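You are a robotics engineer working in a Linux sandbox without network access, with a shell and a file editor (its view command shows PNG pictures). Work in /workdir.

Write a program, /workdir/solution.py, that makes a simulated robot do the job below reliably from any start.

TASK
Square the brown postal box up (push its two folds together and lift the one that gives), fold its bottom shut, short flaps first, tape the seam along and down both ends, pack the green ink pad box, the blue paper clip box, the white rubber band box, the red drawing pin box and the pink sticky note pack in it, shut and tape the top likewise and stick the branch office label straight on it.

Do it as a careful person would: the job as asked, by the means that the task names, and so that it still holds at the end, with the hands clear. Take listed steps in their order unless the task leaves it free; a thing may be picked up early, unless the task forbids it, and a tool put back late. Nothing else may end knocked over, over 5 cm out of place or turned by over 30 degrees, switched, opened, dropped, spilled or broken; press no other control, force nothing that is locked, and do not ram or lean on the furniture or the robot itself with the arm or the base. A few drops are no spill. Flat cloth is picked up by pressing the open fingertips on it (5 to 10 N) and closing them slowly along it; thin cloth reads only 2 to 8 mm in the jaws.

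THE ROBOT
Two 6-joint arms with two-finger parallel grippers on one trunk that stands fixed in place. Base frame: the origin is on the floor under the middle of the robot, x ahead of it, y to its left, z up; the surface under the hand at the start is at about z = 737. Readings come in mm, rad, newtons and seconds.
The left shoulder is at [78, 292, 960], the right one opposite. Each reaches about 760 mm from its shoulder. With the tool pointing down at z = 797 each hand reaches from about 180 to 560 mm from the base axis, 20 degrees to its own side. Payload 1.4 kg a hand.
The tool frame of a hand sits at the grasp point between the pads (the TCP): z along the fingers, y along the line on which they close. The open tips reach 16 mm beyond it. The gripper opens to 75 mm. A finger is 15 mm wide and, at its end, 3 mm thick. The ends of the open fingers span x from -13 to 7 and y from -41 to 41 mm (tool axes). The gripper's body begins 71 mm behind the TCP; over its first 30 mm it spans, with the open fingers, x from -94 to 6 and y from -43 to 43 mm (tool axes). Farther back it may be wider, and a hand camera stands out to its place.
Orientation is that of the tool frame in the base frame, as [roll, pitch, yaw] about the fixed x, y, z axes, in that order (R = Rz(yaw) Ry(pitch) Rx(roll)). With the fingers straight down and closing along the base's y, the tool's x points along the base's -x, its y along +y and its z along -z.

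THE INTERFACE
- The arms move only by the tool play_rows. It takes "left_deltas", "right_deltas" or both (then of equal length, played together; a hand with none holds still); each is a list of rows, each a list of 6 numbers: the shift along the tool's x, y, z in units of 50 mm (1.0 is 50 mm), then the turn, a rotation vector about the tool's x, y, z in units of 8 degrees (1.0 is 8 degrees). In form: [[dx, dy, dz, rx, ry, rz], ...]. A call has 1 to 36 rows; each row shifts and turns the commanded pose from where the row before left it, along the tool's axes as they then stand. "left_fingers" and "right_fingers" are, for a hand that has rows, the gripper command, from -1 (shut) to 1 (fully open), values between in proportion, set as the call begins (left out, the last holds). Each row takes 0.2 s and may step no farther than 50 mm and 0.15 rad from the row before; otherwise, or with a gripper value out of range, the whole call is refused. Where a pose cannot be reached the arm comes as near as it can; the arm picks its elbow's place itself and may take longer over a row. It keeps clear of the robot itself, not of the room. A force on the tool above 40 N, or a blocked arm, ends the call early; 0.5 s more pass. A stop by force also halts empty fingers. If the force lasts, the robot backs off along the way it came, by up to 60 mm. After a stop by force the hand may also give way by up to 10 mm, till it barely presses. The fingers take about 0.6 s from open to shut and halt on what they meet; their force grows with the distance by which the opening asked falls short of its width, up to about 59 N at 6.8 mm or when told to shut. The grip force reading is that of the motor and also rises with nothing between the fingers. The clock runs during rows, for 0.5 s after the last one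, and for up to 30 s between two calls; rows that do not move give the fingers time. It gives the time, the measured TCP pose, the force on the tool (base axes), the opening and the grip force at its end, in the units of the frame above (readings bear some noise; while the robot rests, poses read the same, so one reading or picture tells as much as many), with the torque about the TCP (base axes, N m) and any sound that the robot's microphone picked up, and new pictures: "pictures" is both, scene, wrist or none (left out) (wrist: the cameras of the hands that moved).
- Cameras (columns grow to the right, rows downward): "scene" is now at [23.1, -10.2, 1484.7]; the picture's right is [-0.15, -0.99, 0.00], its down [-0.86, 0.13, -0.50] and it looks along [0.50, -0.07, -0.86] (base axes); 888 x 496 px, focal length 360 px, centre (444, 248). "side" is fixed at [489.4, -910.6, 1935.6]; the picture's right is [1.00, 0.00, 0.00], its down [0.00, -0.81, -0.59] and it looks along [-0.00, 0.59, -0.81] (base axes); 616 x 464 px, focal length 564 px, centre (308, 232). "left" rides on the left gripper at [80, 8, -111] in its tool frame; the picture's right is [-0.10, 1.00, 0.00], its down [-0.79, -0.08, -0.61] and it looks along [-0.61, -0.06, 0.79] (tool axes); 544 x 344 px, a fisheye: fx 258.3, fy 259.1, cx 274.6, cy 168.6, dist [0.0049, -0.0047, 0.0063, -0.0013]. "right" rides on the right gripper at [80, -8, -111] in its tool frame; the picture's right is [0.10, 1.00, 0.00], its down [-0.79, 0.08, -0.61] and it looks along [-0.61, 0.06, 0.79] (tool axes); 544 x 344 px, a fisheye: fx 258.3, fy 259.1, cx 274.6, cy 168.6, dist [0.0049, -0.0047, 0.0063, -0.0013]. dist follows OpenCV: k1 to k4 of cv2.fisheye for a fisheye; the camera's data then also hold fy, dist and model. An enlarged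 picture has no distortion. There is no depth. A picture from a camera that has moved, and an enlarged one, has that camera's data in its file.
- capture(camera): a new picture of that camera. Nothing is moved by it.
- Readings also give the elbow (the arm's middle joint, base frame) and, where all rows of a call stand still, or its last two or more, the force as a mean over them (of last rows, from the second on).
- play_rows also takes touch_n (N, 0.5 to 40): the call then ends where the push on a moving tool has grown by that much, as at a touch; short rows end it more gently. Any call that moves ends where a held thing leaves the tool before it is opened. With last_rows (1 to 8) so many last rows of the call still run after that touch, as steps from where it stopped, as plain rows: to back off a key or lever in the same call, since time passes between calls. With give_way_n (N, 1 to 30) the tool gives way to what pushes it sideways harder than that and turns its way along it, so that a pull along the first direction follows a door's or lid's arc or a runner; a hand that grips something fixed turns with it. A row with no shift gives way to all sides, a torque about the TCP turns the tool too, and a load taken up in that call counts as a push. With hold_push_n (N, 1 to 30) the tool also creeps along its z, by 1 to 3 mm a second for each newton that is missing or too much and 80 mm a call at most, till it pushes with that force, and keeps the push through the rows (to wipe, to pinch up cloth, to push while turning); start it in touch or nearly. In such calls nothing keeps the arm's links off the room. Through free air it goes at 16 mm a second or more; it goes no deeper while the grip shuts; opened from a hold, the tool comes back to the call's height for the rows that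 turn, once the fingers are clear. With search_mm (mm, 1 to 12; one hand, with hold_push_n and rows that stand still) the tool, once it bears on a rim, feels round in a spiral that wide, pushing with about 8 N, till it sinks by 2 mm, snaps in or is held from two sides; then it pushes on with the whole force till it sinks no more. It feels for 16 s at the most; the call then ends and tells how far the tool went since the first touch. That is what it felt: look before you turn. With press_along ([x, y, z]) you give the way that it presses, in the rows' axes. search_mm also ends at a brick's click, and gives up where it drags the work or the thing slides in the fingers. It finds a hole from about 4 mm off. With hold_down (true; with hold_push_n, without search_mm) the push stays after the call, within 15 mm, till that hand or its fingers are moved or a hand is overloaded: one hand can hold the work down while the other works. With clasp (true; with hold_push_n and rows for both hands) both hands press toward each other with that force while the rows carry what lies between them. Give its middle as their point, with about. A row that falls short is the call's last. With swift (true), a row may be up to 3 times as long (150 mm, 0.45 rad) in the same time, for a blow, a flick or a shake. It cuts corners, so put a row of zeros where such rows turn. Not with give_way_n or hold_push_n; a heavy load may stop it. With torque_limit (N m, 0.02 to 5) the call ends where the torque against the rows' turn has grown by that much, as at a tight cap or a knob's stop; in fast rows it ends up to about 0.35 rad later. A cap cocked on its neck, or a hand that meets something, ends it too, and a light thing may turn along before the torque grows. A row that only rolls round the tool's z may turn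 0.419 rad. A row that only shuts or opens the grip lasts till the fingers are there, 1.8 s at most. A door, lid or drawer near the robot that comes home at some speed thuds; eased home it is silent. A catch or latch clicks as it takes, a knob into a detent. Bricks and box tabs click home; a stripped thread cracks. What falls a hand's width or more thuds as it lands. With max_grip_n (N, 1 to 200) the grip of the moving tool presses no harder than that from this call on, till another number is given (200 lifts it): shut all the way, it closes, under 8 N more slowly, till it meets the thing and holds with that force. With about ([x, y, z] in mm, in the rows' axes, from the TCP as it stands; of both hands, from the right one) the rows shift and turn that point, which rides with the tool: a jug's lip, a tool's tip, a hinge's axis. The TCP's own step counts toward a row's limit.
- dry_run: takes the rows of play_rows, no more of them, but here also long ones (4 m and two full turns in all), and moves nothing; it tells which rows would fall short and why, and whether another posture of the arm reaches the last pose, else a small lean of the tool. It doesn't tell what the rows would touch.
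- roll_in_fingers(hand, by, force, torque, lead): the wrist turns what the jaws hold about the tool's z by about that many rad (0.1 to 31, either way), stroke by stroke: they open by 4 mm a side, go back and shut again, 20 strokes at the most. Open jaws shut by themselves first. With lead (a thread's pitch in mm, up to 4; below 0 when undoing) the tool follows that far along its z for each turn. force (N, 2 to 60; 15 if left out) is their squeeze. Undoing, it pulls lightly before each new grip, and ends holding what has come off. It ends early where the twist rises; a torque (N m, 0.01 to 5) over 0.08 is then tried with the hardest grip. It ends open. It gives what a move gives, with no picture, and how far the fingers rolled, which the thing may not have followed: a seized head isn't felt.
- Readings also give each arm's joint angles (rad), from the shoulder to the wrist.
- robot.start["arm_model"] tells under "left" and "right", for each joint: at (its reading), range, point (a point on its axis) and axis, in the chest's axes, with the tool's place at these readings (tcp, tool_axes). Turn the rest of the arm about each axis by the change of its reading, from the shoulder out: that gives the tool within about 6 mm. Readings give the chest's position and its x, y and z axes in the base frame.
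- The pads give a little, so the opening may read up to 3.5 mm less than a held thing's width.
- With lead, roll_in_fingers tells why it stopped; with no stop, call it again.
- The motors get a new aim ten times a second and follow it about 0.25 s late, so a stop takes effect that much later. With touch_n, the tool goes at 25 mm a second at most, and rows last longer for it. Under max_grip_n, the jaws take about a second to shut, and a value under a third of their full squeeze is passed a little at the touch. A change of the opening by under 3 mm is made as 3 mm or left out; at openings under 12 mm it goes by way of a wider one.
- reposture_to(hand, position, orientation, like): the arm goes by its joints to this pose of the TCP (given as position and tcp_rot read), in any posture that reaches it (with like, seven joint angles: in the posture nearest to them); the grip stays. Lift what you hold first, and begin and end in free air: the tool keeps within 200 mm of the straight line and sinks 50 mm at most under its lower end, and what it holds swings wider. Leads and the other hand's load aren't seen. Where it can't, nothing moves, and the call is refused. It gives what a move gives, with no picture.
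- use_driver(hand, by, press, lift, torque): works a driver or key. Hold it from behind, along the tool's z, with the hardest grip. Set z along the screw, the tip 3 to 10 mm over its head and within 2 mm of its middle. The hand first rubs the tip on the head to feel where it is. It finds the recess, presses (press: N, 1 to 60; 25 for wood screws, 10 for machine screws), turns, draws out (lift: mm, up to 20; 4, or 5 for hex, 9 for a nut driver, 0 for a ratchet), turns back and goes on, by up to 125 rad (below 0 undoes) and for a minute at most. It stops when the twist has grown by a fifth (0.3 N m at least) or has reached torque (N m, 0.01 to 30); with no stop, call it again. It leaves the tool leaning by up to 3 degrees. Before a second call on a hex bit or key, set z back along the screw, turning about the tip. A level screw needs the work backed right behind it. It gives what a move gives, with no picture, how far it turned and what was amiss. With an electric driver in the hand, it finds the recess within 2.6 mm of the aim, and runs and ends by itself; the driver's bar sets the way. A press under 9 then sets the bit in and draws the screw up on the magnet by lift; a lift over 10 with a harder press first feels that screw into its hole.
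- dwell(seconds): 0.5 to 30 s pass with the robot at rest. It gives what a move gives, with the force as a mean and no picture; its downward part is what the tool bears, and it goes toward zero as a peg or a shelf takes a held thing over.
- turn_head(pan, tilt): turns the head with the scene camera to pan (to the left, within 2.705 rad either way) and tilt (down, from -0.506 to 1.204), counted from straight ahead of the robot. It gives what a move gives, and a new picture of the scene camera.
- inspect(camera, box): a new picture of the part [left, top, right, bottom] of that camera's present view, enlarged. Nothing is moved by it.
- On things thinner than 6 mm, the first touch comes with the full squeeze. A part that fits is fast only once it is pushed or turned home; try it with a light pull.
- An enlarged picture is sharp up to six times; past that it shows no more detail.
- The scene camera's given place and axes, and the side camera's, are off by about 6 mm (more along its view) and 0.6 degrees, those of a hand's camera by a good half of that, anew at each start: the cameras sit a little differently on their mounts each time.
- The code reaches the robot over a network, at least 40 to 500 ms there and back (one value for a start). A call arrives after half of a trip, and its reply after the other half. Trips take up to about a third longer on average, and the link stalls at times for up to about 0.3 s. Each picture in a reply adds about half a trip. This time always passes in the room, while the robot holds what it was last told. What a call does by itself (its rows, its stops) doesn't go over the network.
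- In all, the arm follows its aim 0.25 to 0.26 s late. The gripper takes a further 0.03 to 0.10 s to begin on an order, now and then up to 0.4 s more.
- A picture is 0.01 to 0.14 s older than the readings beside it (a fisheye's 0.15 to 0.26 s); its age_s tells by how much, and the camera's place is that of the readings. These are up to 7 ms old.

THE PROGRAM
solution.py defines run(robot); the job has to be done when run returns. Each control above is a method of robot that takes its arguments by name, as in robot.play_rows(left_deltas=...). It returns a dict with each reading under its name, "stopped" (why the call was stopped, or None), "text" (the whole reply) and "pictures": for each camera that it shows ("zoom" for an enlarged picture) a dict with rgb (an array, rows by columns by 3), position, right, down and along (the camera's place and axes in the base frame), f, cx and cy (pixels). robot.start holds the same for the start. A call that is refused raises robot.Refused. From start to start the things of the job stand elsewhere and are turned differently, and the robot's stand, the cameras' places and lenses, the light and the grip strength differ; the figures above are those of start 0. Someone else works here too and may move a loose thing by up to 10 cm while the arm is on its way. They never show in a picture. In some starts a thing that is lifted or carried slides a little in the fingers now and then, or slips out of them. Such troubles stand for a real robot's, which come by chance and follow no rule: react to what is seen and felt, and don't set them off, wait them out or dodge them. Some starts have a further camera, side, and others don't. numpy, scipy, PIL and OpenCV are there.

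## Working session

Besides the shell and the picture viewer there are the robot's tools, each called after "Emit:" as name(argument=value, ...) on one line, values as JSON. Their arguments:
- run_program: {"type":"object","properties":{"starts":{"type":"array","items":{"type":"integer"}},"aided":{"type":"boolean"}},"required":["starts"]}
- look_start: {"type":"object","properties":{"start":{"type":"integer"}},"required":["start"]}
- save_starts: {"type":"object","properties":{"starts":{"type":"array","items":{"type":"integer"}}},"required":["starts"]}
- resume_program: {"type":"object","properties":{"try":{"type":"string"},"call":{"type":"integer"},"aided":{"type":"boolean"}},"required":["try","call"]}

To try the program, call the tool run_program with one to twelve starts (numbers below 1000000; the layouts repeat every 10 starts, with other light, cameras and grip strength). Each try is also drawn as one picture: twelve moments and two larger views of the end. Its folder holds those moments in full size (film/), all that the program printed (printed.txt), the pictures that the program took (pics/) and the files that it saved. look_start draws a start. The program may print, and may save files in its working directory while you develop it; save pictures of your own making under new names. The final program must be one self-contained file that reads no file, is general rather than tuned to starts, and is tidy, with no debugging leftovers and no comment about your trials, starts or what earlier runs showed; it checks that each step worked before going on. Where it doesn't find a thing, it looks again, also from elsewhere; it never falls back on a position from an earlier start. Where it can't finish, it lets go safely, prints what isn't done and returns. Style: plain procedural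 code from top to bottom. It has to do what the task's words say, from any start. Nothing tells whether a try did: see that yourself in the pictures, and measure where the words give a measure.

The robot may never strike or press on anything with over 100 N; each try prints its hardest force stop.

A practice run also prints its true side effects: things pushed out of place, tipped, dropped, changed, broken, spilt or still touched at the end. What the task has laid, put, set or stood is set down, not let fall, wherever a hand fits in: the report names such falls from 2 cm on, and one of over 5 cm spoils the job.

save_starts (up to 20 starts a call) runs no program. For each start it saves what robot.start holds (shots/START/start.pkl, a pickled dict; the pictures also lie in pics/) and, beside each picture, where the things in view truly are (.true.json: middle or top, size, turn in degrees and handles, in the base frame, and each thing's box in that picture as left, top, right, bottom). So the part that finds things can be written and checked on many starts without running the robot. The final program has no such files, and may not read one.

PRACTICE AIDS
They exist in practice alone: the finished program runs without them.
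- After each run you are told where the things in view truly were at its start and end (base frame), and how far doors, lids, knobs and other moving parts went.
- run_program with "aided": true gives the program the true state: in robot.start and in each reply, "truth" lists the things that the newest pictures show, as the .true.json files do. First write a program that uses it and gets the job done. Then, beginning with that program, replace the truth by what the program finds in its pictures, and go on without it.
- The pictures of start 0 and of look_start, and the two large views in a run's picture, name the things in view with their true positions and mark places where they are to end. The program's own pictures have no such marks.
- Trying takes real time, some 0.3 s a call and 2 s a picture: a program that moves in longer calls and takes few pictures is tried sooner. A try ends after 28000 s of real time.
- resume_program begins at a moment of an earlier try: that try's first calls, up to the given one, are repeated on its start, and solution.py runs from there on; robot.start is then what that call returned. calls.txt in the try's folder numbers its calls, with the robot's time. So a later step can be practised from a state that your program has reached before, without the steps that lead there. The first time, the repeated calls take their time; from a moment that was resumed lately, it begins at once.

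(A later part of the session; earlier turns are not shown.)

```bash
cd /workdir; cat src/70_tape.py
```

```text
# ---------------------------------------------------------------- taping

ROLLER = vec(141.5, -50.5, 29)
GUN_BALLS = np.array([(x, -17.7, 29, 20) for x in (-140, -110, -80, -45)] + [(122, -38, 29, 28)]
                     + [(36.5 + x, 8.5 + y, 29, 30) for x in (-20, 20) for y in (-20, 20)])
# The gun lies with its handle toward the robot and can only be taken with the camera over the handle.
# The wrist reaches round both ends of the box only with the camera toward the roller, so the gun is turned first.
WORKING_GRIP = Aim(vec(-52, -17.7, 26), pointing(0, 88, 180), NIL, NIL, 60)
PLAIN_GRIPS = [WORKING_GRIP._replace(R=pointing(0, dip)) for dip in (75, 90, 60, 105)]
GUN_RIMS = np.array([face for centre, radius in ((HUB, 54), (ROLLER, 12)) for z in (5, 53) for face in ring(vec(*centre[:2], z), radius)]
                    + [np.array([(20, -43, 5), (141, -62, 5), (141, -62, 53), (20, -43, 53)])])


def gun_load(grip):
    return Load(GUN, grip, 4.3, (vec(8, -5, 29) - grip.p) @ grip.R, np.c_[(GUN_BALLS[:, :3] - grip.p) @ grip.R, GUN_BALLS[:, 3]])


def rolling(along, height, lean, force=NIL):
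    """The gun's roller over the seam, from the middle of the box's top; the handle leans forward."""
    gun = axes(-X, -cos(lean) * Z - sin(lean) * Y)
    return Aim(vec(0, along, height), gun @ WORKING_GRIP.R, force, (ROLLER - WORKING_GRIP.p) @ WORKING_GRIP.R, 0)


ON_END, ON_TOP, TAB = 4.5 * Y, Y - 6 * Z, 55
# The stroke in two halves of three legs each; the soft wrist gets round the corners only without pressing.
FIRST_HALF = [[rolling(-140, 15, 8), rolling(-140, -TAB, 0), rolling(-126, -TAB, 0), rolling(-125.5, -TAB, 0, ON_END), rolling(-125.5, -4, 5, ON_END)],
              [rolling(-126, -2, 5), rolling(-124, 16, 8), rolling(-114, 24, 10), rolling(-98, 20, 10), rolling(-96, 12, 10), rolling(-94, 12, 10, ON_TOP)],
              [rolling(10, 12, 5, ON_TOP)]]
SECOND_HALF = [[rolling(10, 12, 5, ON_TOP), rolling(101, 12, 30, ON_TOP * Z)],
               [rolling(103, 16, 40), rolling(124, 12, 52), rolling(129, -10, 55), rolling(125.5, -12, 55, -ON_END), rolling(125.5, -TAB, 55, -ON_END)],
               [rolling(130, -TAB, 30, -ON_END), rolling(135, -TAB, 30), rolling(180, 25 - TAB, 25)]]


def plan_taping(box):
    """The gun's stroke; the left hand first holds both flaps shut, then steadies the box from beside the seam."""
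    top = box.place + vec(0, 0, middle(box) + 47.3, 0)

    def plan(stroke, rise, holds):
        alone = rate(paths_on(top, {"right": stroke}), ("box", GUN.name), load=gun_load(WORKING_GRIP))
        if alone.ease < -4:
            return alone
        ways = ({"left": [hold] * len(stroke) + [over(hold, rise)] * 2, "right": stroke + stroke[::len(stroke) - 1]} for hold in holds)
        return easiest(rate(paths_on(top, way), ("box", GUN.name), load=gun_load(WORKING_GRIP)) for way in ways)

    first = plan(sum(FIRST_HALF, []), 70, (Aim(vec(0, 78, 4), pointing(heading, dip), -21 * Z, TIP, 75)
                                           for heading, dip in by_preference((-95, -110, -80), (45, 35, 55))))
    second = plan(sum(SECOND_HALF, []), 40, (Aim(vec(60, along, 4), pointing(heading, dip), -18 * Z, TIP, 0)
                                             for along, heading, dip in by_preference((20, -20), (-150, -130, -170, -115), (35, 45, 25))))
    return Plan(min(first.ease, second.ease), {}, (starts(first.paths), starts(second.paths)))


def gun_room(place, *grips):
    """The room that the gun has at a place, and the hand in these grips on it."""
    balls = spot_on(place, GUN_BALLS[:, :3])
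    room = min(room_round(balls, (GUN.name,), GUN_BALLS[:, 3] + 6), within_table(balls[3:]) + 30, 10)
    return min([room] + [plan_gun_grip(grip, place).ease if room > -4 else room - 20 for grip in grips])


def gun_rest():
    """A place near its own at which the gun lies turned for the working grip, out of the box's way."""
    home, grip = S.gun_home, S.arm["right"].load.grip

    def plan(x, y, spin):
        place = home + vec(0, 0, 0, spin)
        place[:3] += spot_on(home, grip.p + vec(x, y, 0)) - spot_on(place, grip.p)
        apart = norm(spot_on(place, GUN_BALLS[:, :3]) - S.home[:3]).min()
        return Plan(gun_room(place, grip, WORKING_GRIP) + apart / 40 - 5, {}, place)
    choices = itertools.product(range(-100, 161, 20), range(-140, 41, 20), range(0, 141, 10))
    return feasible(easiest(itertools.starmap(plan, choices), np.inf)).choice


def free_place(near):
    """A place for the gun in the hand, as near to this one as the other things now allow."""
    places = [near + vec(x, y, 0, spin) for x, y, spin in by_preference(*[(0, 12, -12, 26, -26)] * 2, (0, 10, -10, 20, -20))]
    return easiest((Plan(gun_room(place, S.arm["right"].load.grip), {}, place) for place in places), enough=-3).choice


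def check_feeder():
    """The label's feeder stands next to the gun; see whether it has been moved."""
    last = S.place[LABEL.name]
    place = find(LABEL, [S.view["right"], close_up("scene", last[:3], 240)], last[:3], 130)
    if place is not None:
        note(LABEL, place)


def reach_for(thing, hand, grip, back):
    """Take a hand to where its way to a grip on a thing begins, following the thing if it has been moved meanwhile."""
    expected = np.inf
    for _ in range(4):
        look_for(thing, hand)
        confirmed, expected = norm(S.place[thing.name] - expected) < 5, S.place[thing.name]
        if joints_for(hand, [aim_on(expected, grip)])[1][0] < -6:
            raise Failed(f"the {thing.name} now lies out of this grip's reach")
        views = look_from({hand: aim_on(expected, shifted(grip, back))})
        place, _, quality = fit(views, lambda _: np.array([thing.faces]), expected, vec(20, 20, 3, 10), 600)
        print("   stays", place - expected, "q %.2f" % quality)  # DEV
        if confirmed or quality > 0.25 and norm(place - expected) < 7:
            return aim_on(expected, grip)
    raise Failed(f"the {thing.name} does not stay in its place")


def take_gun(grip):
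    aim = reach_for(GUN, "right", grip, 70 * Z)
    check_feeder()
    if S.gun_home is None:
        S.gun_home = S.place[GUN.name]
    move({"right": [over(aim, 30), aim]}, mm=15)
    settle("right")
    fingers("right", 0, max_grip_n=200)
    print("   gun gap", gap("right"))  # DEV
    if not 16 < gap("right") < 27:
        move({"right": [aim, over(aim)]})
        raise Failed("the fingers missed the tape gun's handle")
    S.arm["right"].load = gun_load(grip)
    del S.solids[GUN.name]


def set_down(hand, place):
    """Lower what a hand holds on to a place just below, and leave it there."""
    thing, grip = S.arm[hand].load[:2]
    aim = opened(aim_on(place, grip), 0)
    move({hand: [over(aim, 12), aim]}, mm=8)
    S.arm[hand].load = None
    note(thing, place)
    move({hand: [aim, opened(aim, grip.gap)]}, rest=2)
    move({hand: [over(S.arm[hand].aim)]})


def put_back(hand):
    thing, grip = S.arm[hand].load[:2]
    place = free_place(S.place[GUN.name]) if thing is GUN else S.place[thing.name]
    travel({hand: over(opened(aim_on(place, grip), 0), 70)}, pace=0.7)
    set_down(hand, place)


def plan_gun_grip(grip, *places):
    aims = [aim_on(place, grip) for place in places]
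    return rate({"right": aims + [over(aim) for aim in aims]}, (GUN.name, "table"), grip, NOTHING)


def turn_gun(place):
    """Lift the gun a little, or over what is in the way, and lay it down at a place near by."""
    start, grip = S.place[GUN.name], S.arm["right"].load.grip
    lift = 15 if min(gun_room(start + (place - start) * share, grip) for share in (0.25, 0.5, 0.75)) > -4 else 95
    move({"right": [over(S.arm["right"].aim, lift)]}, mm=8)
    move({"right": [over(opened(aim_on(place, grip), 0), lift)]}, mm=12, deg=5)
    set_down("right", place)


def put_gun_home():
    take_gun(easiest(plan_gun_grip(grip, S.place[GUN.name], S.gun_home) for grip in PLAIN_GRIPS + [WORKING_GRIP]).choice)
    turn_gun(free_place(S.gun_home))
    look_for(GUN, "right")
    miss = S.place[GUN.name] - S.gun_home
    if norm(miss[:2]) > 45 or abs(wrap(miss[3])) > 26:
        raise Failed("the tape gun is not back in its place")


TAPE_TINT = vec(0.17, -0.3, 0)


def bare_stretches():
    """Look along the seam and down both ends; returns how many of these three stretches are seen to lack tape."""
    top = S.box.place + vec(0, 0, middle(S.box) + 47.3, 0)
    views = look_at({hand: spot_on(top, -80 * SIDE[hand] * Y) for hand in HANDS}, 330, swings={"right": (65, 50, 30, 0)})
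    stretches = [(Z, np.arange(-100, 101, 10)[:, None] * Y)] + [(end, 114 * end - np.arange(8, 30, 3)[:, None] * Z) for end in (Y, -Y)]
    bare = 0
    for normal, line in stretches:
        shares = []
        for view in views:
            points = spot_on(top, line[:, None] + vec(0, -45, 45)[:, None] * X)
            pixels = project(view, points)
            facing = unit(view.p - points[:, 0]) @ turn(Z, top[3]) @ normal
            seen = (sample(np.float32(~arm_mask(view)), pixels) > 0.9).all(1) & (facing > 0.25)
            colour = sample(tints(view), pixels) @ TAPE_TINT / dot(TAPE_TINT, TAPE_TINT)
            if seen.mean() > 0.5:
                shares.append((colour[:, 0] - colour[:, 1:].mean(1) > 0.4)[seen].mean())
                print("   tape", normal.astype(int), "%.1f %.1f" % (shares[-1], np.median(colour[:, 0] - colour[:, 1:].mean(1))), end="")  # DEV
        bare += max(shares, default=1) < 0.8
    return bare


def seat_in_jaws(views, faces, leeway):
    """Fit what the right hand holds, given in the tool's frame. The last four values tell how it has slid and pivoted."""
    tool = feel("right", NIL)

    def held(seats):
        return tool.p + (faces @ turn(Y, -seats[:, 3:])[:, None] + seats[:, None, None, :3]) @ tool.R.T
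    return fit(views, held, np.zeros(8), np.r_[np.zeros(4), leeway], 1500)


def reseated(aim, seat, most=20):
    """The aim that takes a held thing to the same place although it has slid and pivoted; the hand turns by most at the most."""
    return aim._replace(R=aim.R @ turn(Y, -np.clip(seat[3], -most, most)), at=turn(Y, seat[3]) @ aim.at + seat[:3])


def line_up():
    """The gun pivots a little in the jaws and the box sways under the left hand; see both, and bend the stroke to them."""
    expected = S.box.place + vec(0, 0, middle(S.box) - 47.3, 0)
    views = [close_up("scene", spot_on(expected, vec(0, -70, 130)), 170)]
    place = fit(views, carton(False, 90), np.r_[expected, 90 * (WALLS + FLAPS)], np.r_[12, 12, 1, 4, RIGID], 600).values[:4]
    values, _, quality = seat_in_jaws(views, (GUN_RIMS - WORKING_GRIP.p) @ WORKING_GRIP.R, vec(10, 5, 5, 15))
    print("   line up", (place - expected), values[4:], "q %.2f" % quality)  # DEV
    top, seat = place + vec(0, 0, 2 * 47.3, 0), values[4:] * (quality > 0.15)
    return [[[aim_on(top, reseated(aim, seat, 6)) for aim in leg] for leg in half] for half in (FIRST_HALF, SECOND_HALF)]


def roll_along(leg, hold):
    """Lead the roller through these aims against the left hand's hold; returns what was heard."""
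    S.heard = ""
    move({"right": leg, "left": resisting(hold, leg)}, mm=7, deg=4)
    print("   leg", ((feel("right").p - leg[-1].p) @ turn(Z, S.box.place[3])).round(), S.heard.replace("rip", "r").replace(", ", ""), end="")  # DEV
    if astray("right") > 24:
        raise Failed("the tape gun's roller has left its way")
    return S.heard


def lay_strip(first, second):
    """Roll one strip up the right end, along the seam and down the left end. Tells whether it was heard to stick all the way."""
    hold, brace = first["left"], second["left"]
    travel({"right": first["right"], "left": over(hold, 70)}, pace=0.7)
    midway = level(S.box.place[3]) * 38 * (sin(S.box.angles[1]) - sin(S.box.angles[2]))  # between the flaps' edges
    move({"left": [shifted(hold, midway + rise * Z) for rise in (60, 30)] + [hold]}, mm=8)
    first_half, second_half = line_up()
    trace("held")  # DEV
    sounds = [roll_along(leg, hold) for leg in first_half]
    trace("half")  # DEV
    move({"left": [over(hold, 0), over(hold, 40)]})
    travel({"left": over(brace, 30)}, rest=0)
    move({"left": [over(brace, 0), brace]}, mm=10)
    sounds += [roll_along(leg, brace) for leg in second_half]
    trace("taped")  # DEV
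    move({"left": [over(brace, 0), over(brace, 40)]})
    first_end, *seam, second_end, _ = sounds
    return first_end.endswith("rip") and "snap" not in "".join(seam) and second_end.startswith("rip")


def tape_seam():
    if plan_gun_grip(WORKING_GRIP, S.place[GUN.name]).ease < -2:
        take_gun(easiest(plan_gun_grip(grip, S.place[GUN.name]) for grip in PLAIN_GRIPS).choice)
        turn_gun(gun_rest())
    look_at_box(vec(0, 8, 8, 0, 0))
    bring_box(azimuth(S.home) + 55, plan_taping, enough=-1)
    halves, before = feasible(plan_taping(S.box)).choice, moved(S.box, S.box.place)
    take_gun(WORKING_GRIP)
    move({"right": [over(S.arm["right"].aim, 90)]}, mm=15)
    whole = lay_strip(*halves)
    note_box(angles=90 * (WALLS + FLAPS))
    travel({"left": resting("left")})
    put_back("right")
    look_at_box(vec(0, 6, 6, 0, 0), others=[before])
    if not whole or min(S.box.angles[1:3]) < 75 or bare_stretches():
        raise Failed("the tape does not hold the seam from end to end")
    note_box(angles=90 * (WALLS + FLAPS))
```

```bash
cd /workdir; cat src/00_basics.py src/10_arm.py src/20_motion.py src/30_plan.py
```

```text
"""Squares up a flat postal box, shuts and tapes its bottom, packs it, shuts and tapes its top and labels it.

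Lengths are in mm, angles in degrees and forces in N. Places are in the base frame unless told otherwise.
"""
import contextlib
import itertools
import re
from collections import namedtuple
from types import SimpleNamespace

import cv2
import numpy as np
from scipy.spatial.transform import Rotation

S = SimpleNamespace()  # all that is known about the robot and the room during a run


def trace(name): pass  # DEV
def troubled(): pass  # DEV
class Failed(Exception):
    """A step of the job did not work."""


class Strayed(Failed):
    """An arm has left its path without meeting anything."""


# ---------------------------------------------------------------- geometry

X, Y, Z = np.eye(3)
NIL = np.zeros(3)


def vec(*values):
    return np.array(values, float)


def cos(angle):
    return np.cos(np.radians(angle))


def sin(angle):
    return np.sin(np.radians(angle))


def atan2(y, x):
    return np.degrees(np.arctan2(y, x))


def wrap(angle, period=360):
    return (angle + period / 2) % period - period / 2


def dot(a, b):
    return np.einsum("...i,...i", a, b)


def norm(v):
    return np.sqrt(dot(v, v))


def unit(v):
    return v / (norm(v)[..., None] + 1e-12)


def level(azimuth):
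    """The horizontal unit vector with this azimuth."""
    return np.stack([cos(azimuth), sin(azimuth), np.zeros(np.shape(azimuth))], -1)


def azimuth(v):
    return atan2(v[..., 1], v[..., 0])


def turn(axis, angle=1.0):
    """The rotation by angle about a unit axis, or by a rotation vector alone."""
    return Rotation.from_rotvec(np.radians(axis * angle)).as_matrix()


def turn_vector(R):
    return np.degrees(Rotation.from_matrix(R).as_rotvec())


def axes(z, x):
    """The frame with this z axis whose x axis is as near to x as it can be."""
    z = unit(z)
    x = unit(x - z * (x @ z))
    return np.stack([x, np.cross(z, x), z], -1)


def pointing(heading, dip, roll=0):
    """A tool's axes with the fingers along a heading and dip; the camera is underneath, or rolled toward the left."""
    return turn(Z, heading) @ turn(Y, 90 + dip) @ turn(Z, roll)
# ---------------------------------------------------------------- the arms

HANDS = ("left", "right")
SIDE = {"left": -1, "right": 1}
SHOULDER = {"left": vec(60, 300, 960), "right": vec(60, -300, 960)}
UPPER_ARM, FOREARM, WRIST_LINK, ELBOW_BEND = 264, 252.2, 74, 13.76
WRIST_TO_TCP = vec(44, 0, 166.3)
JOINT_MIN, JOINT_MAX = vec(-148, -88, 24, -88, 10, -118), vec(173, 118, 172, 88, 170, 118)
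SOFTNESS = np.degrees(1 / vec(80, 80, 80, 10, 10, 10))  # lag of each motor, degrees per N m
FRICTION = vec(0.3, 1.0, 0.82, 0.5, 0.68, 0.54)  # lag of each motor while it moves
FLEX = vec(0.04, 0.05, 0.03, 0.4, 0.7, 0.7)  # give between motor and link, degrees per N m
PLAY = vec(0.16, 0.08, 0.02, 0.09, 0.08, 0.09)  # by how much a link trails its motor
SLACK = vec(0, 0, 0, 0.12, 0.03, 0.03)  # by how much the least weight shifts a link
# The errors that differ from run to run, by rows: joint offsets, the camera's seat and the arm's foot (shift, turn).
NO_ERROR = np.zeros((3, 6))
USUAL_ERROR = np.array([[0] * 6, [0] * 6, [0, 0, 0, 0.15, -0.7, 0]])
ERROR_SPREAD = np.array([[0.6, 0.4, 0.7, 2.5, 2.5, 3.5], [3.5, 3.5, 3.5, 0.3, 0.3, 0.3], [5, 4, 3, 0.25, 0.3, 0.1]])
TIP = vec(0, 0, 16)

# The tool point `at` is to be at p, with the tool's axes R, and to push with `force`; the fingers go to `gap` on the way.
Aim = namedtuple("Aim", "p R force at gap", defaults=(NIL, TIP, None))


def shifted(aim, by):
    """The aim moved by a vector, without its push."""
    return aim._replace(p=aim.p + by, force=NIL)


def over(aim, height=60):
    return shifted(aim, height * Z)


def pushing(aim, force):
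    return aim._replace(force=force)


def opened(aim, gap):
    return aim._replace(gap=gap)


def footing(hand, error):
    """Where the arm's first joint is and how it is turned; with its own errors unless others are given."""
    foot = (S.arm[hand].error if error is None else error)[2]
    return SHOULDER[hand] + foot[:3], turn(foot[3:])


def posture(hand, q, error=None):
    """Forward kinematics: the TCP, the tool's axes, and each joint's pivot and axis."""
    side, (foot, tilt) = SIDE[hand], footing(hand, error)
    out, across, up = level(side * q[..., 0]) @ tilt.T, level(side * q[..., 0] + 90) @ tilt.T, tilt @ Z
    pitch = np.cumsum(q[..., 1:4], -1) - vec(0, ELBOW_BEND, 0)
    links = [sin(pitch[..., i, None]) * out + cos(pitch[..., i, None]) * up for i in range(3)]
    shoulder = foot + 20 * out
    elbow = shoulder + UPPER_ARM * links[0]
    wrist = elbow + FOREARM * links[1]
    knuckle = wrist + WRIST_LINK * links[2]
    hinge = np.cross(across, links[2])
    swing, roll = side * (q[..., 4, None] - 90), side * q[..., 5, None]
    z = cos(swing) * links[2] - sin(swing) * across
    x = cos(roll) * hinge + sin(roll) * np.cross(z, hinge)
    R = np.stack([x, np.cross(z, x), z], -1)
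    pivots = np.stack([shoulder - 20 * out, shoulder, elbow, wrist, knuckle, knuckle], -2)
    joint_axes = np.stack([side * up + 0 * z, across, across, across, side * hinge, side * z], -2)
    return SimpleNamespace(p=knuckle + R @ WRIST_TO_TCP, R=R, pivots=pivots, axes=joint_axes)


def joints_at(hand, tcp, R, error=None):
    """Inverse kinematics: the joint angles for poses of the tool, and how far each is within the arm's range."""
    side, (foot, tilt) = SIDE[hand], footing(hand, error)
    knuckle = (tcp - R @ WRIST_TO_TCP - foot) @ tilt
    heading = azimuth(knuckle)
    out, across = level(heading), level(heading + 90)
    x, z = R[..., 0] @ tilt, R[..., 2] @ tilt
    link = unit(z - across * dot(z, across)[..., None])
    span = knuckle - WRIST_LINK * link - 20 * out
    bend = np.degrees(np.arccos(np.clip((dot(span, span) - UPPER_ARM**2 - FOREARM**2) / (2 * UPPER_ARM * FOREARM), -1, 1)))
    q2 = 90 - atan2(span[..., 2], dot(span, out)) - atan2(FOREARM * sin(bend), UPPER_ARM + FOREARM * cos(bend))
    q3 = bend + ELBOW_BEND
    q4 = wrap(90 - q2 - q3 - atan2(link[..., 2], dot(link, out)))
    hinge = np.cross(across, link)
    swing = atan2(-dot(z, across), dot(z, link))
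    roll = atan2(dot(np.cross(hinge, x), z), dot(hinge, x))
    q = np.stack([side * heading, q2, q3, q4, 90 + side * swing, side * roll], -1)
    return q, np.minimum(np.minimum(q - JOINT_MIN, JOINT_MAX - q).min(-1), (505 - norm(span)) / 2)


def joints_for(hand, aims, error=None):
    return joints_at(hand, np.array([aim.p - aim.R @ aim.at for aim in aims]), np.array([aim.R for aim in aims]), error)


def torques(arm, point, force):
    """What a force at a point does to each joint, in N m."""
    return dot(arm.axes, np.cross(point[..., None, :] - arm.pivots, force[..., None, :])) / 1000


def weight_torques(arm):
    """What the arm's own weight does to each joint."""
    pivots = np.moveaxis(arm.pivots, -2, 0)
    parts = [((pivots[i] + pivots[i + 1]) / 2, weight, i) for i, weight in ((1, 12), (2, 9), (3, 4.5), (4, 4))]
    parts.append((arm.p + arm.R @ vec(-32, 0, -90), 6, 5))
    return sum(torques(arm, point, -weight * Z) * (np.arange(6) <= last) for point, weight, last in parts)


def sag(hand, q, heading, effort):
    """By how much the links stand beyond their motors, which last moved along heading and exert effort on the work."""
    torque = weight_torques(posture(hand, q)) - effort
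    return FLEX * torque + SLACK * np.tanh(torque / 0.05) - PLAY * np.clip(heading, -1, 1)


def load_torques(hand, arm):
    load = S.arm[hand].load
    return torques(arm, arm.p + arm.R @ load.centre, load.weight * Z) if load else np.zeros(6)
# ---------------------------------------------------------------- moving and feeling

# What a hand carries and by which grip: its weight and, in the tool's frame, its centre and the balls that cover it.
Load = namedtuple("Load", "thing grip weight centre balls")
NOTHING = Load(None, None, 0, NIL, np.zeros((0, 4)))


def read_pose(hand):
    return vec(*S.reply[hand + "_position"]), Rotation.from_euler("xyz", S.reply[hand + "_tcp_rot"]).as_matrix()


def read_joints(hand):
    return joints_for(hand, [Aim(*read_pose(hand), at=NIL)], NO_ERROR)[0][0]


def gap(hand):
    return S.reply[hand + "_finger_gap"]


def true_joints(hand, effort=0):
    arm, q = S.arm[hand], read_joints(hand)
    return q + arm.error[0] + sag(hand, q, arm.heading, effort + load_torques(hand, posture(hand, q)))


def take_over(hand):
    """Carry on from where the arm stands, whatever it was meant to do."""
    arm = S.arm[hand]
    arm.q = true_joints(hand)
    now = posture(hand, arm.q)
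    arm.aim = Aim(now.p, now.R, at=NIL)


def feel(hand, at=None):
    """Where the tool truly is and with what force it pushes, from the lag of its motors."""
    arm = S.arm[hand]
    at = arm.aim.at if at is None else at
    now = posture(hand, true_joints(hand))
    lag = joints_for(hand, [arm.sent], NO_ERROR)[0][0] - read_joints(hand)
    lag -= 0.8 * FRICTION * arm.heading.clip(-1, 1) + SOFTNESS * load_torques(hand, now)
    levers = torques(now, now.p + now.R @ at, np.eye(3)).T
    rows = np.vstack([levers * (SOFTNESS / FRICTION)[:, None], np.eye(3) / 20])
    force = np.linalg.lstsq(rows, np.r_[lag / FRICTION, NIL], rcond=None)[0]
    now = posture(hand, true_joints(hand, levers @ force))
    return Aim(now.p + now.R @ at, now.R, force, at)


def gone_slack(hand):
    """Whether the motors bear next to nothing although they have been told to push."""
    borne = norm(vec(*S.reply[hand + "_force"]))
    return borne < 5 and min(norm(S.arm[hand].aim.force), norm(feel(hand).force)) > borne + 9


def blend(a, b, count):
    """Even steps from the aim a to the aim b."""
    swing = turn_vector(a.R.T @ b.R)
    return [Aim(a.p + (b.p - a.p) * s, a.R @ turn(swing, s), a.force + (b.force - a.force) * s, a.at + (b.at - a.at) * s, b.gap)
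            for s in np.arange(1, count + 1) / count]


def step_count(a, b, mm, deg):
    shift = norm(b.p - a.p - a.R @ (b.at - a.at))
    return int(np.ceil(max(shift / mm, norm(turn_vector(a.R.T @ b.R)) / deg, norm(b.force - a.force) / 4, 1e-6)))


def commands(hand, aims):
    """The poses to ask for so that the soft arm truly follows the aims and pushes as they say."""
    arm = S.arm[hand]
    q = joints_for(hand, aims)[0]
    headings = []
    for step in np.diff(q, axis=0, prepend=[arm.q]):
        arm.heading = arm.heading + (np.sign(step) - arm.heading) * np.minimum(1, abs(step) / 0.4)
        headings.append(arm.heading)
    arm.q, arm.aim = q[-1], aims[-1]
    poses = posture(hand, q)
    effort = torques(poses, np.array([a.p for a in aims]), np.array([a.force for a in aims])) + load_torques(hand, poses)
    q = q - arm.error[0] - sag(hand, q, headings, effort) + FRICTION * headings + SOFTNESS * effort
    poses = posture(hand, np.clip(q, JOINT_MIN, JOINT_MAX), NO_ERROR)
    return [Aim(p, R, at=NIL) for p, R in zip(poses.p, poses.R)]


def play(paths, **options):
    """Send one aim a row for each hand in paths; the fingers are set as the first row begins."""
    rows, sources = {hand: [] for hand in paths}, []
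    for index, goals in enumerate(zip(*[commands(hand, aims) for hand, aims in paths.items()])):
        count = max(step_count(S.arm[hand].sent, goal, 49, 8.4) for hand, goal in zip(paths, goals))
        sources += [index] * count
        for hand, goal in zip(paths, goals):
            for pose in blend(S.arm[hand].sent, goal, count):
                last, S.arm[hand].sent = S.arm[hand].sent, pose
                rows[hand].append(np.r_[(pose.p - last.p) @ last.R / 50, turn_vector(last.R.T @ pose.R) / 8].tolist())
    for hand, aims in paths.items():
        if aims[-1].gap is not None:
            S.arm[hand].gap = aims[-1].gap
            options[hand + "_fingers"] = float(aims[-1].gap / 37.5 - 1)
    for first in range(0, len(sources), 36):
        S.reply = S.robot.play_rows(**{hand + "_deltas": rows[hand][first:first + 36] for hand in rows}, **options)
        S.heard += str(S.reply.get("heard") or "")
        stopped, meant = S.reply["stopped"], {hand: S.arm[hand].aim for hand in HANDS}
        lost = [hand for hand in HANDS if stopped or hand + " hand out of reach" in S.reply["text"] or gone_slack(hand)]
        for hand in lost:
            S.arm[hand].sent = Aim(*read_pose(hand), at=NIL)
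            if not (stopped and hand in paths):  # a stop resets the commanded pose by itself
                with contextlib.suppress(S.robot.Refused):
                    S.reply = S.robot.reposture_to(hand=hand, position=S.reply[hand + "_position"], orientation=S.reply[hand + "_tcp_rot"])
            take_over(hand)
        slip = re.search(r"row (\d+) \((\w+) hand\): the held thing left", stopped or "")
        if slip and not S.arm[slip[2]].load:  # a flap has merely come loose between the jaws
            whole = {hand: paths.get(hand, [meant[hand]] * (sources[-1] + 1)) for hand in HANDS}
            return play(part(whole, sources[min(first + int(slip[1]), len(sources)) - 1]), **options)
        if lost:
            raise Failed(stopped) if stopped else Strayed("an arm did not follow its aim")


def move(paths, mm=25, deg=6, rest=1, **options):
    """Go straight through lists of aims, one for each hand; the hands pass their n-th aims together."""
    last, calls = {hand: S.arm[hand].aim for hand in paths}, []
    for index in range(max(map(len, paths.values()))):
        goals = {hand: aims[min(index, len(aims) - 1)] for hand, aims in paths.items()}
        count = max(step_count(last[hand], goals[hand], mm, deg) for hand in paths)
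        if not calls or any(goals[hand].gap != last[hand].gap for hand in paths):
            calls.append({hand: [] for hand in paths})
        for hand in paths:
            calls[-1][hand] += blend(last[hand], goals[hand], count)
        last = goals
    for call in calls:
        play({hand: aims + aims[-1:] * rest for hand, aims in call.items()}, **options)


def fingers(hand, opening, rows=3, **options):
    play({hand: [opened(S.arm[hand].aim, opening)] * rows}, **options)


def settle(*hands, within=1.2):
    """Nudge joints that friction has left short, till the free tools are where they are meant to be."""
    for _ in range(3):
        astray = []
        for hand in hands:
            arm, q = S.arm[hand], true_joints(hand)
            if norm(posture(hand, q).p - posture(hand, arm.q).p) > within:
                short = arm.q - q
                lead = np.sign(short) * np.maximum(np.sign(short) * (arm.heading + short / FRICTION), 0.7)
                arm.heading = np.where(abs(short) > 0.07, np.clip(lead, -2.5, 2.5), arm.heading)
                astray.append(hand)
        if not astray:
            return
        play({hand: [S.arm[hand].aim] * 2 for hand in astray})
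# ---------------------------------------------------------------- keeping clear of things

Solid = namedtuple("Solid", "centre R half")
# Balls (x, y, z, radius) that cover the gripper's body and camera, and one finger from its pad outward.
HAND_BALLS = np.array([(x, y, -86, 27) for x in (-16, -72) for y in (-21, 21)]
                      + [(-44, 0, -122, 34), (10, 0, -126, 15), (38, 0, -126, 15), (64, 0, -126, 15), (89, 0, -123, 24)], float)
FINGER_BALLS = np.array([(3, 2, 12, 4.5), (-9, 2, 12, 4.5), (-2, 4, -8, 9), (-22, 4, -8, 8), (-4, 6, -32, 11), (-24, 6, -32, 11),
                         (-44, 5, -32, 9), (-6, 8, -58, 13), (-36, 8, -58, 13), (-68, 6, -58, 11)])


def cover(hand, q, gaps=None, load=None):
    """Balls that cover the arm, from its foot out to its load: their centres for each row of q, and their radii."""
    poses, load = posture(hand, q), load or S.arm[hand].load
    line = poses.pivots - 190 * Z * (np.arange(6) == 0)[:, None]
    centres, radii = [], []
    for joint, (count, radius) in enumerate(((3, 52), (4, 48), (5, 40), (2, 36))):
        along = np.arange(1, count + 1)[:, None] / count
        centres.append(line[:, joint, None] * (1 - along) + line[:, joint + 1, None] * along)
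        radii += [radius] * count
    half_gaps = np.array([S.arm[hand].gap if gap is None else gap for gap in gaps or [None]])[:, None, None] / 2
    for balls, side in [(HAND_BALLS, 0), (FINGER_BALLS, 1), (FINGER_BALLS * vec(1, -1, 1, 1), -1)] + ([(load.balls, 0)] if load else []):
        centres.append(poses.p[:, None] + (balls[:, :3] + side * half_gaps * Y) @ poses.R.transpose(0, 2, 1))
        radii += list(balls[:, 3])
    return np.concatenate(centres, 1), np.array(radii)


def distance(solid, points):
    beyond = abs((points - solid.centre) @ solid.R) - solid.half
    return norm(np.maximum(beyond, 0)) + np.minimum(np.maximum(np.maximum(beyond[..., 0], beyond[..., 1]), beyond[..., 2]), 0)


def room_round(points, ignored, radii=0):
    """The least room between balls and the things in the room."""
    centre, R, half = map(np.array, zip(*[solid for name in S.solids if name not in ignored for solid in S.solids[name]]))
    gaps = distance(Solid(centre[:, None], R, half[:, None]), points.reshape(-1, 3)).min(0)
    return (gaps.reshape(points.shape[:-1]) - radii).min(-1)


def between(a, a_radii, b, b_radii):
    """The room between two sets of balls, row by row."""
    squares = dot(a, a)[:, :, None] + dot(b, b)[:, None] - 2 * a @ b.transpose(0, 2, 1)
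    return (np.sqrt(abs(squares)) - a_radii[:, None] - b_radii).min((1, 2))


def clearance(covers, touching=(), moving=HANDS):
    """The least room around the moving arms for each row of their covers."""
    room = [between(*covers["left"], *covers["right"]) - 15] if len(covers) == 2 else []
    for hand in covers.keys() & moving:
        centres, radii = covers[hand]
        room.append(between(centres[:, :10], radii[:10], centres[:, 14:], radii[14:]))
        room.append(norm((centres[:, 13] - SHOULDER[hand])[:, :2]) - 70)  # right over the shoulder, the arm would swing round
        centres, radii = centres[:, 4:], radii[4:]
        room.append(room_round(centres, touching, radii))
        room.append((centres[..., 2] - radii - S.table)[:, radii > (9 if "table" in touching else 0)].min(1))
    return np.min(np.broadcast_arrays(*room), 0)


# Lists of aims by hand, and how easily the arms follow them: the least of their spare range (degrees) and room (mm).
Plan = namedtuple("Plan", "ease paths choice", defaults=(None,))


def rate(paths, touching=(), choice=None, load=None):
    """The plan for these paths; load is what the right hand will carry by then."""
    covers, spare = {}, np.inf
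    for hand, aims in paths.items():
        q, margin = joints_for(hand, aims)
        if margin.min() < -15:
            return Plan(margin.min(), paths, choice)
        asked = q + SOFTNESS * torques(posture(hand, q), np.array([aim.p for aim in aims]), np.array([aim.force for aim in aims]))
        spare = min(spare, margin.min(), (asked - JOINT_MIN).min() + 4, (JOINT_MAX - asked).min() + 4)
        covers[hand] = cover(hand, q, [aim.gap for aim in aims], load if hand == "right" else None)
    return Plan(min(spare, clearance(covers, touching).min()), paths, choice)


def easiest(plans, enough=10):
    """The first of the plans that is easy enough, else the easiest one."""
    best = Plan(-np.inf, {})
    for plan in plans:
        best = plan if plan.ease > best.ease else best
        if best.ease >= enough:
            break
    return best


def both(plan_for):
    """One plan out of those for either hand."""
    left, right = map(plan_for, HANDS)
    return Plan(min(left.ease, right.ease), {**left.paths, **right.paths}, right.choice)


def feasible(plan):
    print("   ease", repr(plan.ease) if hasattr(plan.ease, "why") else "%.0f" % plan.ease) if plan.ease < 5 else None  # DEV
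    if plan.ease < -4:
        raise Failed("the arms have no room or reach for the next move")
    return plan


def part(paths, first, end=None):
    return {hand: aims[first:end] for hand, aims in paths.items()}


def starts(paths):
    return {hand: aims[0] for hand, aims in paths.items()}


def by_preference(*ranges):
    """All combinations of the values, those with early values first."""
    picks = sorted(itertools.product(*[range(len(values)) for values in ranges]), key=lambda pick: sum(i * i for i in pick))
    return [tuple(values[i] for values, i in zip(ranges, pick)) for pick in picks]


PACE = vec(4.5, 5, 6, 7, 7, 8)  # how far each joint goes in one row of a free move


def free_way(goals, pace):
    """The hands' aims, row by row, on their way through free air to their goals, round whatever is in the way."""
    start = np.array([S.arm[hand].q for hand in HANDS])
    end = np.array([joints_for(hand, [goals[hand]])[0][0] if hand in goals else S.arm[hand].q for hand in HANDS])
    moving = np.array([[hand in goals] for hand in HANDS])

    def rows_of(stops):
        legs = [np.linspace(a, b, int(np.ceil((abs(b - a) / PACE).max() / pace)) + 1)[1:] for a, b in zip(stops, stops[1:])]
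        return np.concatenate([[stops[0]]] + legs)

    def shortfall(rows):
        rows = np.insert(rows, np.arange(1, len(rows)), (rows[1:] + rows[:-1]) / 2, 0)
        room = clearance({hand: cover(hand, rows[:, i], [goals.get(hand, S.arm[hand].aim).gap]) for i, hand in enumerate(HANDS)}, moving=goals)
        ramp = 2.0 * np.arange(len(rows)) - 2
        return (np.minimum(22, np.minimum(room[0] + ramp, room[-1] + ramp[::-1])) - room).max()

    random, routes = S.random, [[start, end]]
    for spread in np.linspace(3, 35, 500):
        shares = np.sort(random.uniform(-0.2, 1.2, (2, 2, 1)), 0).clip(0, 1)[:random.integers(1, 3)]
        detours = start + (end - start) * shares + moving * spread * (random.normal(size=(len(shares), 2, 6)) * 0.6 - vec(0, 0.7, 0.3, 0, 0, 0))
        routes.append([start, *np.where(moving, np.clip(detours, JOINT_MIN + 8, JOINT_MAX - 8), start), end])
    best, least = None, np.inf
    for rows in sorted(map(rows_of, routes), key=len):
        value = shortfall(rows)
        if value < least:
            best, least = rows, value
        if value <= 0:
            break
    if least > 15:
        raise Failed("there is no free way for the arms")
    poses = {hand: posture(hand, best[1:-1, HANDS.index(hand)]) for hand in goals}
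    return {hand: [Aim(p, R, at=NIL) for p, R in zip(poses[hand].p, poses[hand].R)] + [goals[hand]] for hand in goals}


def travel(goals, rest=1, pace=1.0, **options):
    """Take the hands through free air to their goals."""
    for attempts_left in (2, 1, 0):
        try:
            return play({hand: aims + aims[-1:] * rest for hand, aims in free_way(goals, pace).items()}, **options)
        except Strayed:
            if not attempts_left:
                raise
```

```bash
cd /workdir; sed -n '/== 8/,$p' runs/102_start21/out.txt | cut -c1-330
```

```text
== 8 tape_seam call 138 t 384.4
   find tape  [ 570.4 -169.1  749.    13.3] m 0.68 q 0.36
   stays [ 0.9 -0.7  0.1 -0.6] q 0.37
   find branc [ 599.4 -330.7  750.    15.8] m 0.75 q 0.55
   gun gap 21.8
   box [498  77  70  89  49  39  95  89] moved [0 0 0] q 0.33  156    true [ 1.7 -4.2  0.9] yaw+0.1 w=89 bb=40 fb=50 lb=87 rb=86
   ease 4
   ease 4
   find tape  [ 476.6 -257.3  750.2   63.6] m 0.70 q 0.30
   stays [-1.4 -4.1 -2.9 -0.8] q 0.28
   find branc [ 599.3 -330.8  750.5   15.8] m 0.64 q 0.53
   gun gap 21.8
   line up [ 3.2 -2.2 -0.6 -1.3] [ 0.4  1.9  3.6 -0.1] q 0.21
171 held [-1.3 -7.1  0.9] yaw-0.2 w=89 bb=86 fb=90 lb=90 rb=90 | l[-1 10 -3]F[  0  -1 -22] roller x 17 tilt 91
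   leg [ -0.   1. -14.] r   leg [ 2.  2. -2.] r   leg [ 1.  7. -1.] rrr175 half [-5.7 -7.6  0.8] yaw-0.4 w=89 bb=90 fb=90 lb=90 rb=90 | l[-3  6 -5]F[  1  -1 -22] r[-6  4 -1]F[-1  0 -5] roller x 3 tilt 90
   leg [-2. -1. -1.] rrr   leg [-1. -0. -1.] rr   leg [ 1. -0. -3.] snap182 taped [ 2.1 -7.6  0.9] yaw-0.3 w=89 bb=90 fb=90 lb=90 rb=90 | l[-6 -5  4]F[  0   0 -21] roller x -1 tilt 90
   box [500  76  70  89  54  43  95  89] moved [ 3 -1  0] q 0.27 OTHER 192    true [ 1.6 -4.8  0.9] yaw+0.0 w=89 bb=90 fb=90 lb=90 rb=90
Trouble with taping the bottom: the tape does not hold the seam from end to end.
192   in tape_seam
193 trouble [ 1.6 -4.8  0.9] yaw+0.0 w=89 bb=90 fb=90 lb=90 rb=90 | 
   box [500  77  70  89  47  43  95  89] moved [0 0 0] q 0.29  197    true [ 1.3 -5.3  0.9] yaw+0.0 w=89 bb=90 fb=90 lb=90 rb=90
   ease 3
   ease 3
   find tape  [ 481.5 -252.3  749.2   64. ] m 0.69 q 0.29
   stays [-2.2 -4.4 -2.7 -0.6] q 0.28
   find branc [ 599.3 -330.7  750.3   15.7] m 0.65 q 0.52
   gun gap 21.8
   line up [-0.3 -2.9  0.8 -0.4] [-4.4  1.4 -1.  -2.7] q 0.19
211 held [-1.8 -5.2  0.9] yaw+0.1 w=89 bb=90 fb=90 lb=90 rb=90 | l[-15  11  -5]F[  5  -3 -28] roller x 10 tilt 90
   leg [  0.  -1. -12.] r   leg [ 1.  3. -0.] r   leg [ 1.  3. -0.] rrr215 half [-1.8 -5.2  0.9] yaw+0.1 w=89 bb=90 fb=90 lb=90 rb=90 | l[-16   9  -5]F[  6  -3 -28] r[-2  2  0]F[-1  1 -6] roller x -5 tilt 88
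   leg [ 0. -2. -0.] rrr   leg [-3. -6.  3.]    leg [ 1.  0. -4.] snap222 taped [  1.6 -11.3   0.9] yaw+0.2 w=89 bb=90 fb=90 lb=90 rb=90 | l[-7 -6  4]F[  1   0 -21] roller x -7 tilt 89
   box [506  74  70  89  53  43  95  89] moved [ 6 -3  0] q 0.26 OTHER 232    true [ 1.9 -4.9  0.9] yaw-0.1 w=89 bb=90 fb=90 lb=90 rb=90
Trouble with taping the bottom: the tape does not hold the seam from end to end.
232   in tape_seam
233 trouble [ 1.9 -4.9  0.9] yaw-0.1 w=89 bb=90 fb=90 lb=90 rb=90 | 
   box [505  74  70  89  45  44  95  89] moved [-1  0  0] q 0.28  237    true [ 2.1 -5.8  0.9] yaw-0.1 w=89 bb=90 fb=90 lb=90 rb=90
   ease 1
   ease 1
   find tape  [ 482.9 -252.3  749.6   64.3] m 0.68 q 0.29
   stays [-2.5 -5.  -2.9 -0.6] q 0.27
   find branc [ 599.  -331.   750.8   15.7] m 0.64 q 0.53
   gun gap 21.8
   line up [ 0.8 -1.4  0.9 -0.6] [-8.3  2.4 -2.1 -1.4] q 0.27
250 held [ 0.1 -5.5  0.9] yaw-0.0 w=89 bb=90 fb=90 lb=90 rb=90 | l[-14   9  -5]F[  5  -3 -27] roller x 10 tilt 90
   leg [  1.   1. -13.] r   leg [ 5. -1.  3.] r   leg [2. 1. 4.] rrr254 half [-0.1 -5.5  0.9] yaw-0.1 w=89 bb=90 fb=90 lb=90 rb=90 | l[-15   8  -5]F[  6  -3 -27] r[0 2 4]F[ 0  1 -7] roller x 3 tilt 89
   leg [ 1. -1.  3.] rrr   leg [-3. -2.  1.] rr   leg [ 1.  1. -3.] snap261 taped [  2.4 -12.5   0.9] yaw+0.4 w=89 bb=90 fb=90 lb=90 rb=90 bt=2 | l[-8 -7  4]F[  1   0 -20] roller x -0 tilt 90
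   box [513  72  70  89  50  43  95  89] moved [ 7 -3  0] q 0.27 OTHER 271    true [ 1.4 -4.7  0.9] yaw-0.1 w=89 bb=90 fb=90 lb=90 rb=90
Trouble with taping the bottom: the tape does not hold the seam from end to end.
271   in tape_seam
272 trouble [ 1.4 -4.7  0.9] yaw-0.1 w=89 bb=90 fb=90 lb=90 rb=90 | 
   box [512  72  70  89  43  43  95  89] moved [0 1 0] q 0.29  276    true [ 1.  -5.2  0.9] yaw-0.1 w=89 bb=90 fb=90 lb=90 rb=90
   box [513  72  70  89  43  43  95  89] moved [1 0 0] q 0.28  278    true [ 0.6 -4.   0.8] yaw+0.3 w=89 bb=90 fb=90 lb=90 rb=90
   span -1.7   span -2.1   span -2.1   span -1.4283 carried [-47.6 -51.2   0.8] yaw-14.0 w=89 bb=90 fb=90 lb=90 rb=90 | l[ 0 -3  1]F[-5 -5  1] r[-2  3  1]F[6 7 0] 
   box [539  10  56  89  43  43  95  89] moved [ 3 -2 -2] q 0.27  286    true [ 3.1 -4.3  0.8] yaw-0.1 w=89 bb=90 fb=90 lb=90 rb=90
   box [540  10  56  89  43  43  95  89] moved [1 0 0] q 0.26  288    true [ 2.8 -3.7  0.8] yaw+0.4 w=89 bb=90 fb=90 lb=90 rb=90
   span -1.7   span -2.1   span -2.1   span -3.0293 carried [ 2.6 -5.9  0.8] yaw+3.8 w=89 bb=90 fb=90 lb=89 rb=89 | l[-3 -2 -8]F[-2 -7  0] r[3 1 6]F[3 5 0] 
   box [541   9  60  89  43  43  95  89] moved [ 5 -2  1] q 0.27  296    true [ 2.1 -4.1  0.8] yaw-0.0 w=89 bb=90 fb=90 lb=89 rb=89
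   find tape  [ 483.9 -254.1  749.1   64.3] m 0.68 q 0.29
   stays [-1.4 -2.9 -2.9  0.2] q 0.28
   find branc [ 599.3 -330.7  750.3   15.8] m 0.61 q 0.53
   gun gap 21.8
   line up [ 0.5  0.1  0.9 -0.3] [-5.   0.6 -0.7 -0.7] q 0.26
309 held [ 2.5 -4.4  1. ] yaw-0.1 w=89 bb=90 fb=90 lb=90 rb=90 | l[-14   7  -6]F[  3  -2 -25] roller x 10 tilt 91
   leg [ -0.  -0. -12.] r   leg [ 3. -1.  2.] r   leg [3. 1. 2.] rrr313 half [ 2.3 -4.4  1. ] yaw-0.2 w=89 bb=90 fb=90 lb=90 rb=90 | l[-14   7  -6]F[  4  -3 -25] r[0 3 2]F[-1  1 -6] roller x 3 tilt 90
   leg [ 0. -3.  2.] rrr   leg [ 0.  2. -0.] rr   leg [ 3.  1. -3.] snap320 taped [ 4.1 -5.2  0.9] yaw-0.2 w=89 bb=90 fb=90 lb=90 rb=90 | l[-5 -4  1]F[  1  -1 -20] roller x 0 tilt 90
327 TEXT ["right hand out of reach, approached as far as the arm can: row 1 (row 1: the arm can't take that pose from this posture; short by 0.0 mm and 0.052 rad)"]
Trouble with taping the bottom: an arm did not follow its aim.
328   in tape_seam put_back set_down move play
329 trouble [ 3.4 -5.1  0.7] yaw-0.3 w=89 fb=90 rb=90 | 
GAVE UP
heard 179:rrr 180:rr 181:snap 212:r 213:r 214:rrr 219:rrr 221:snap 251:r 252:r 253:rrr 258:rrr 259:rr 260:snap 310:r 311:r 312:rrr 317:rrr 318:rr 319:snap
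```

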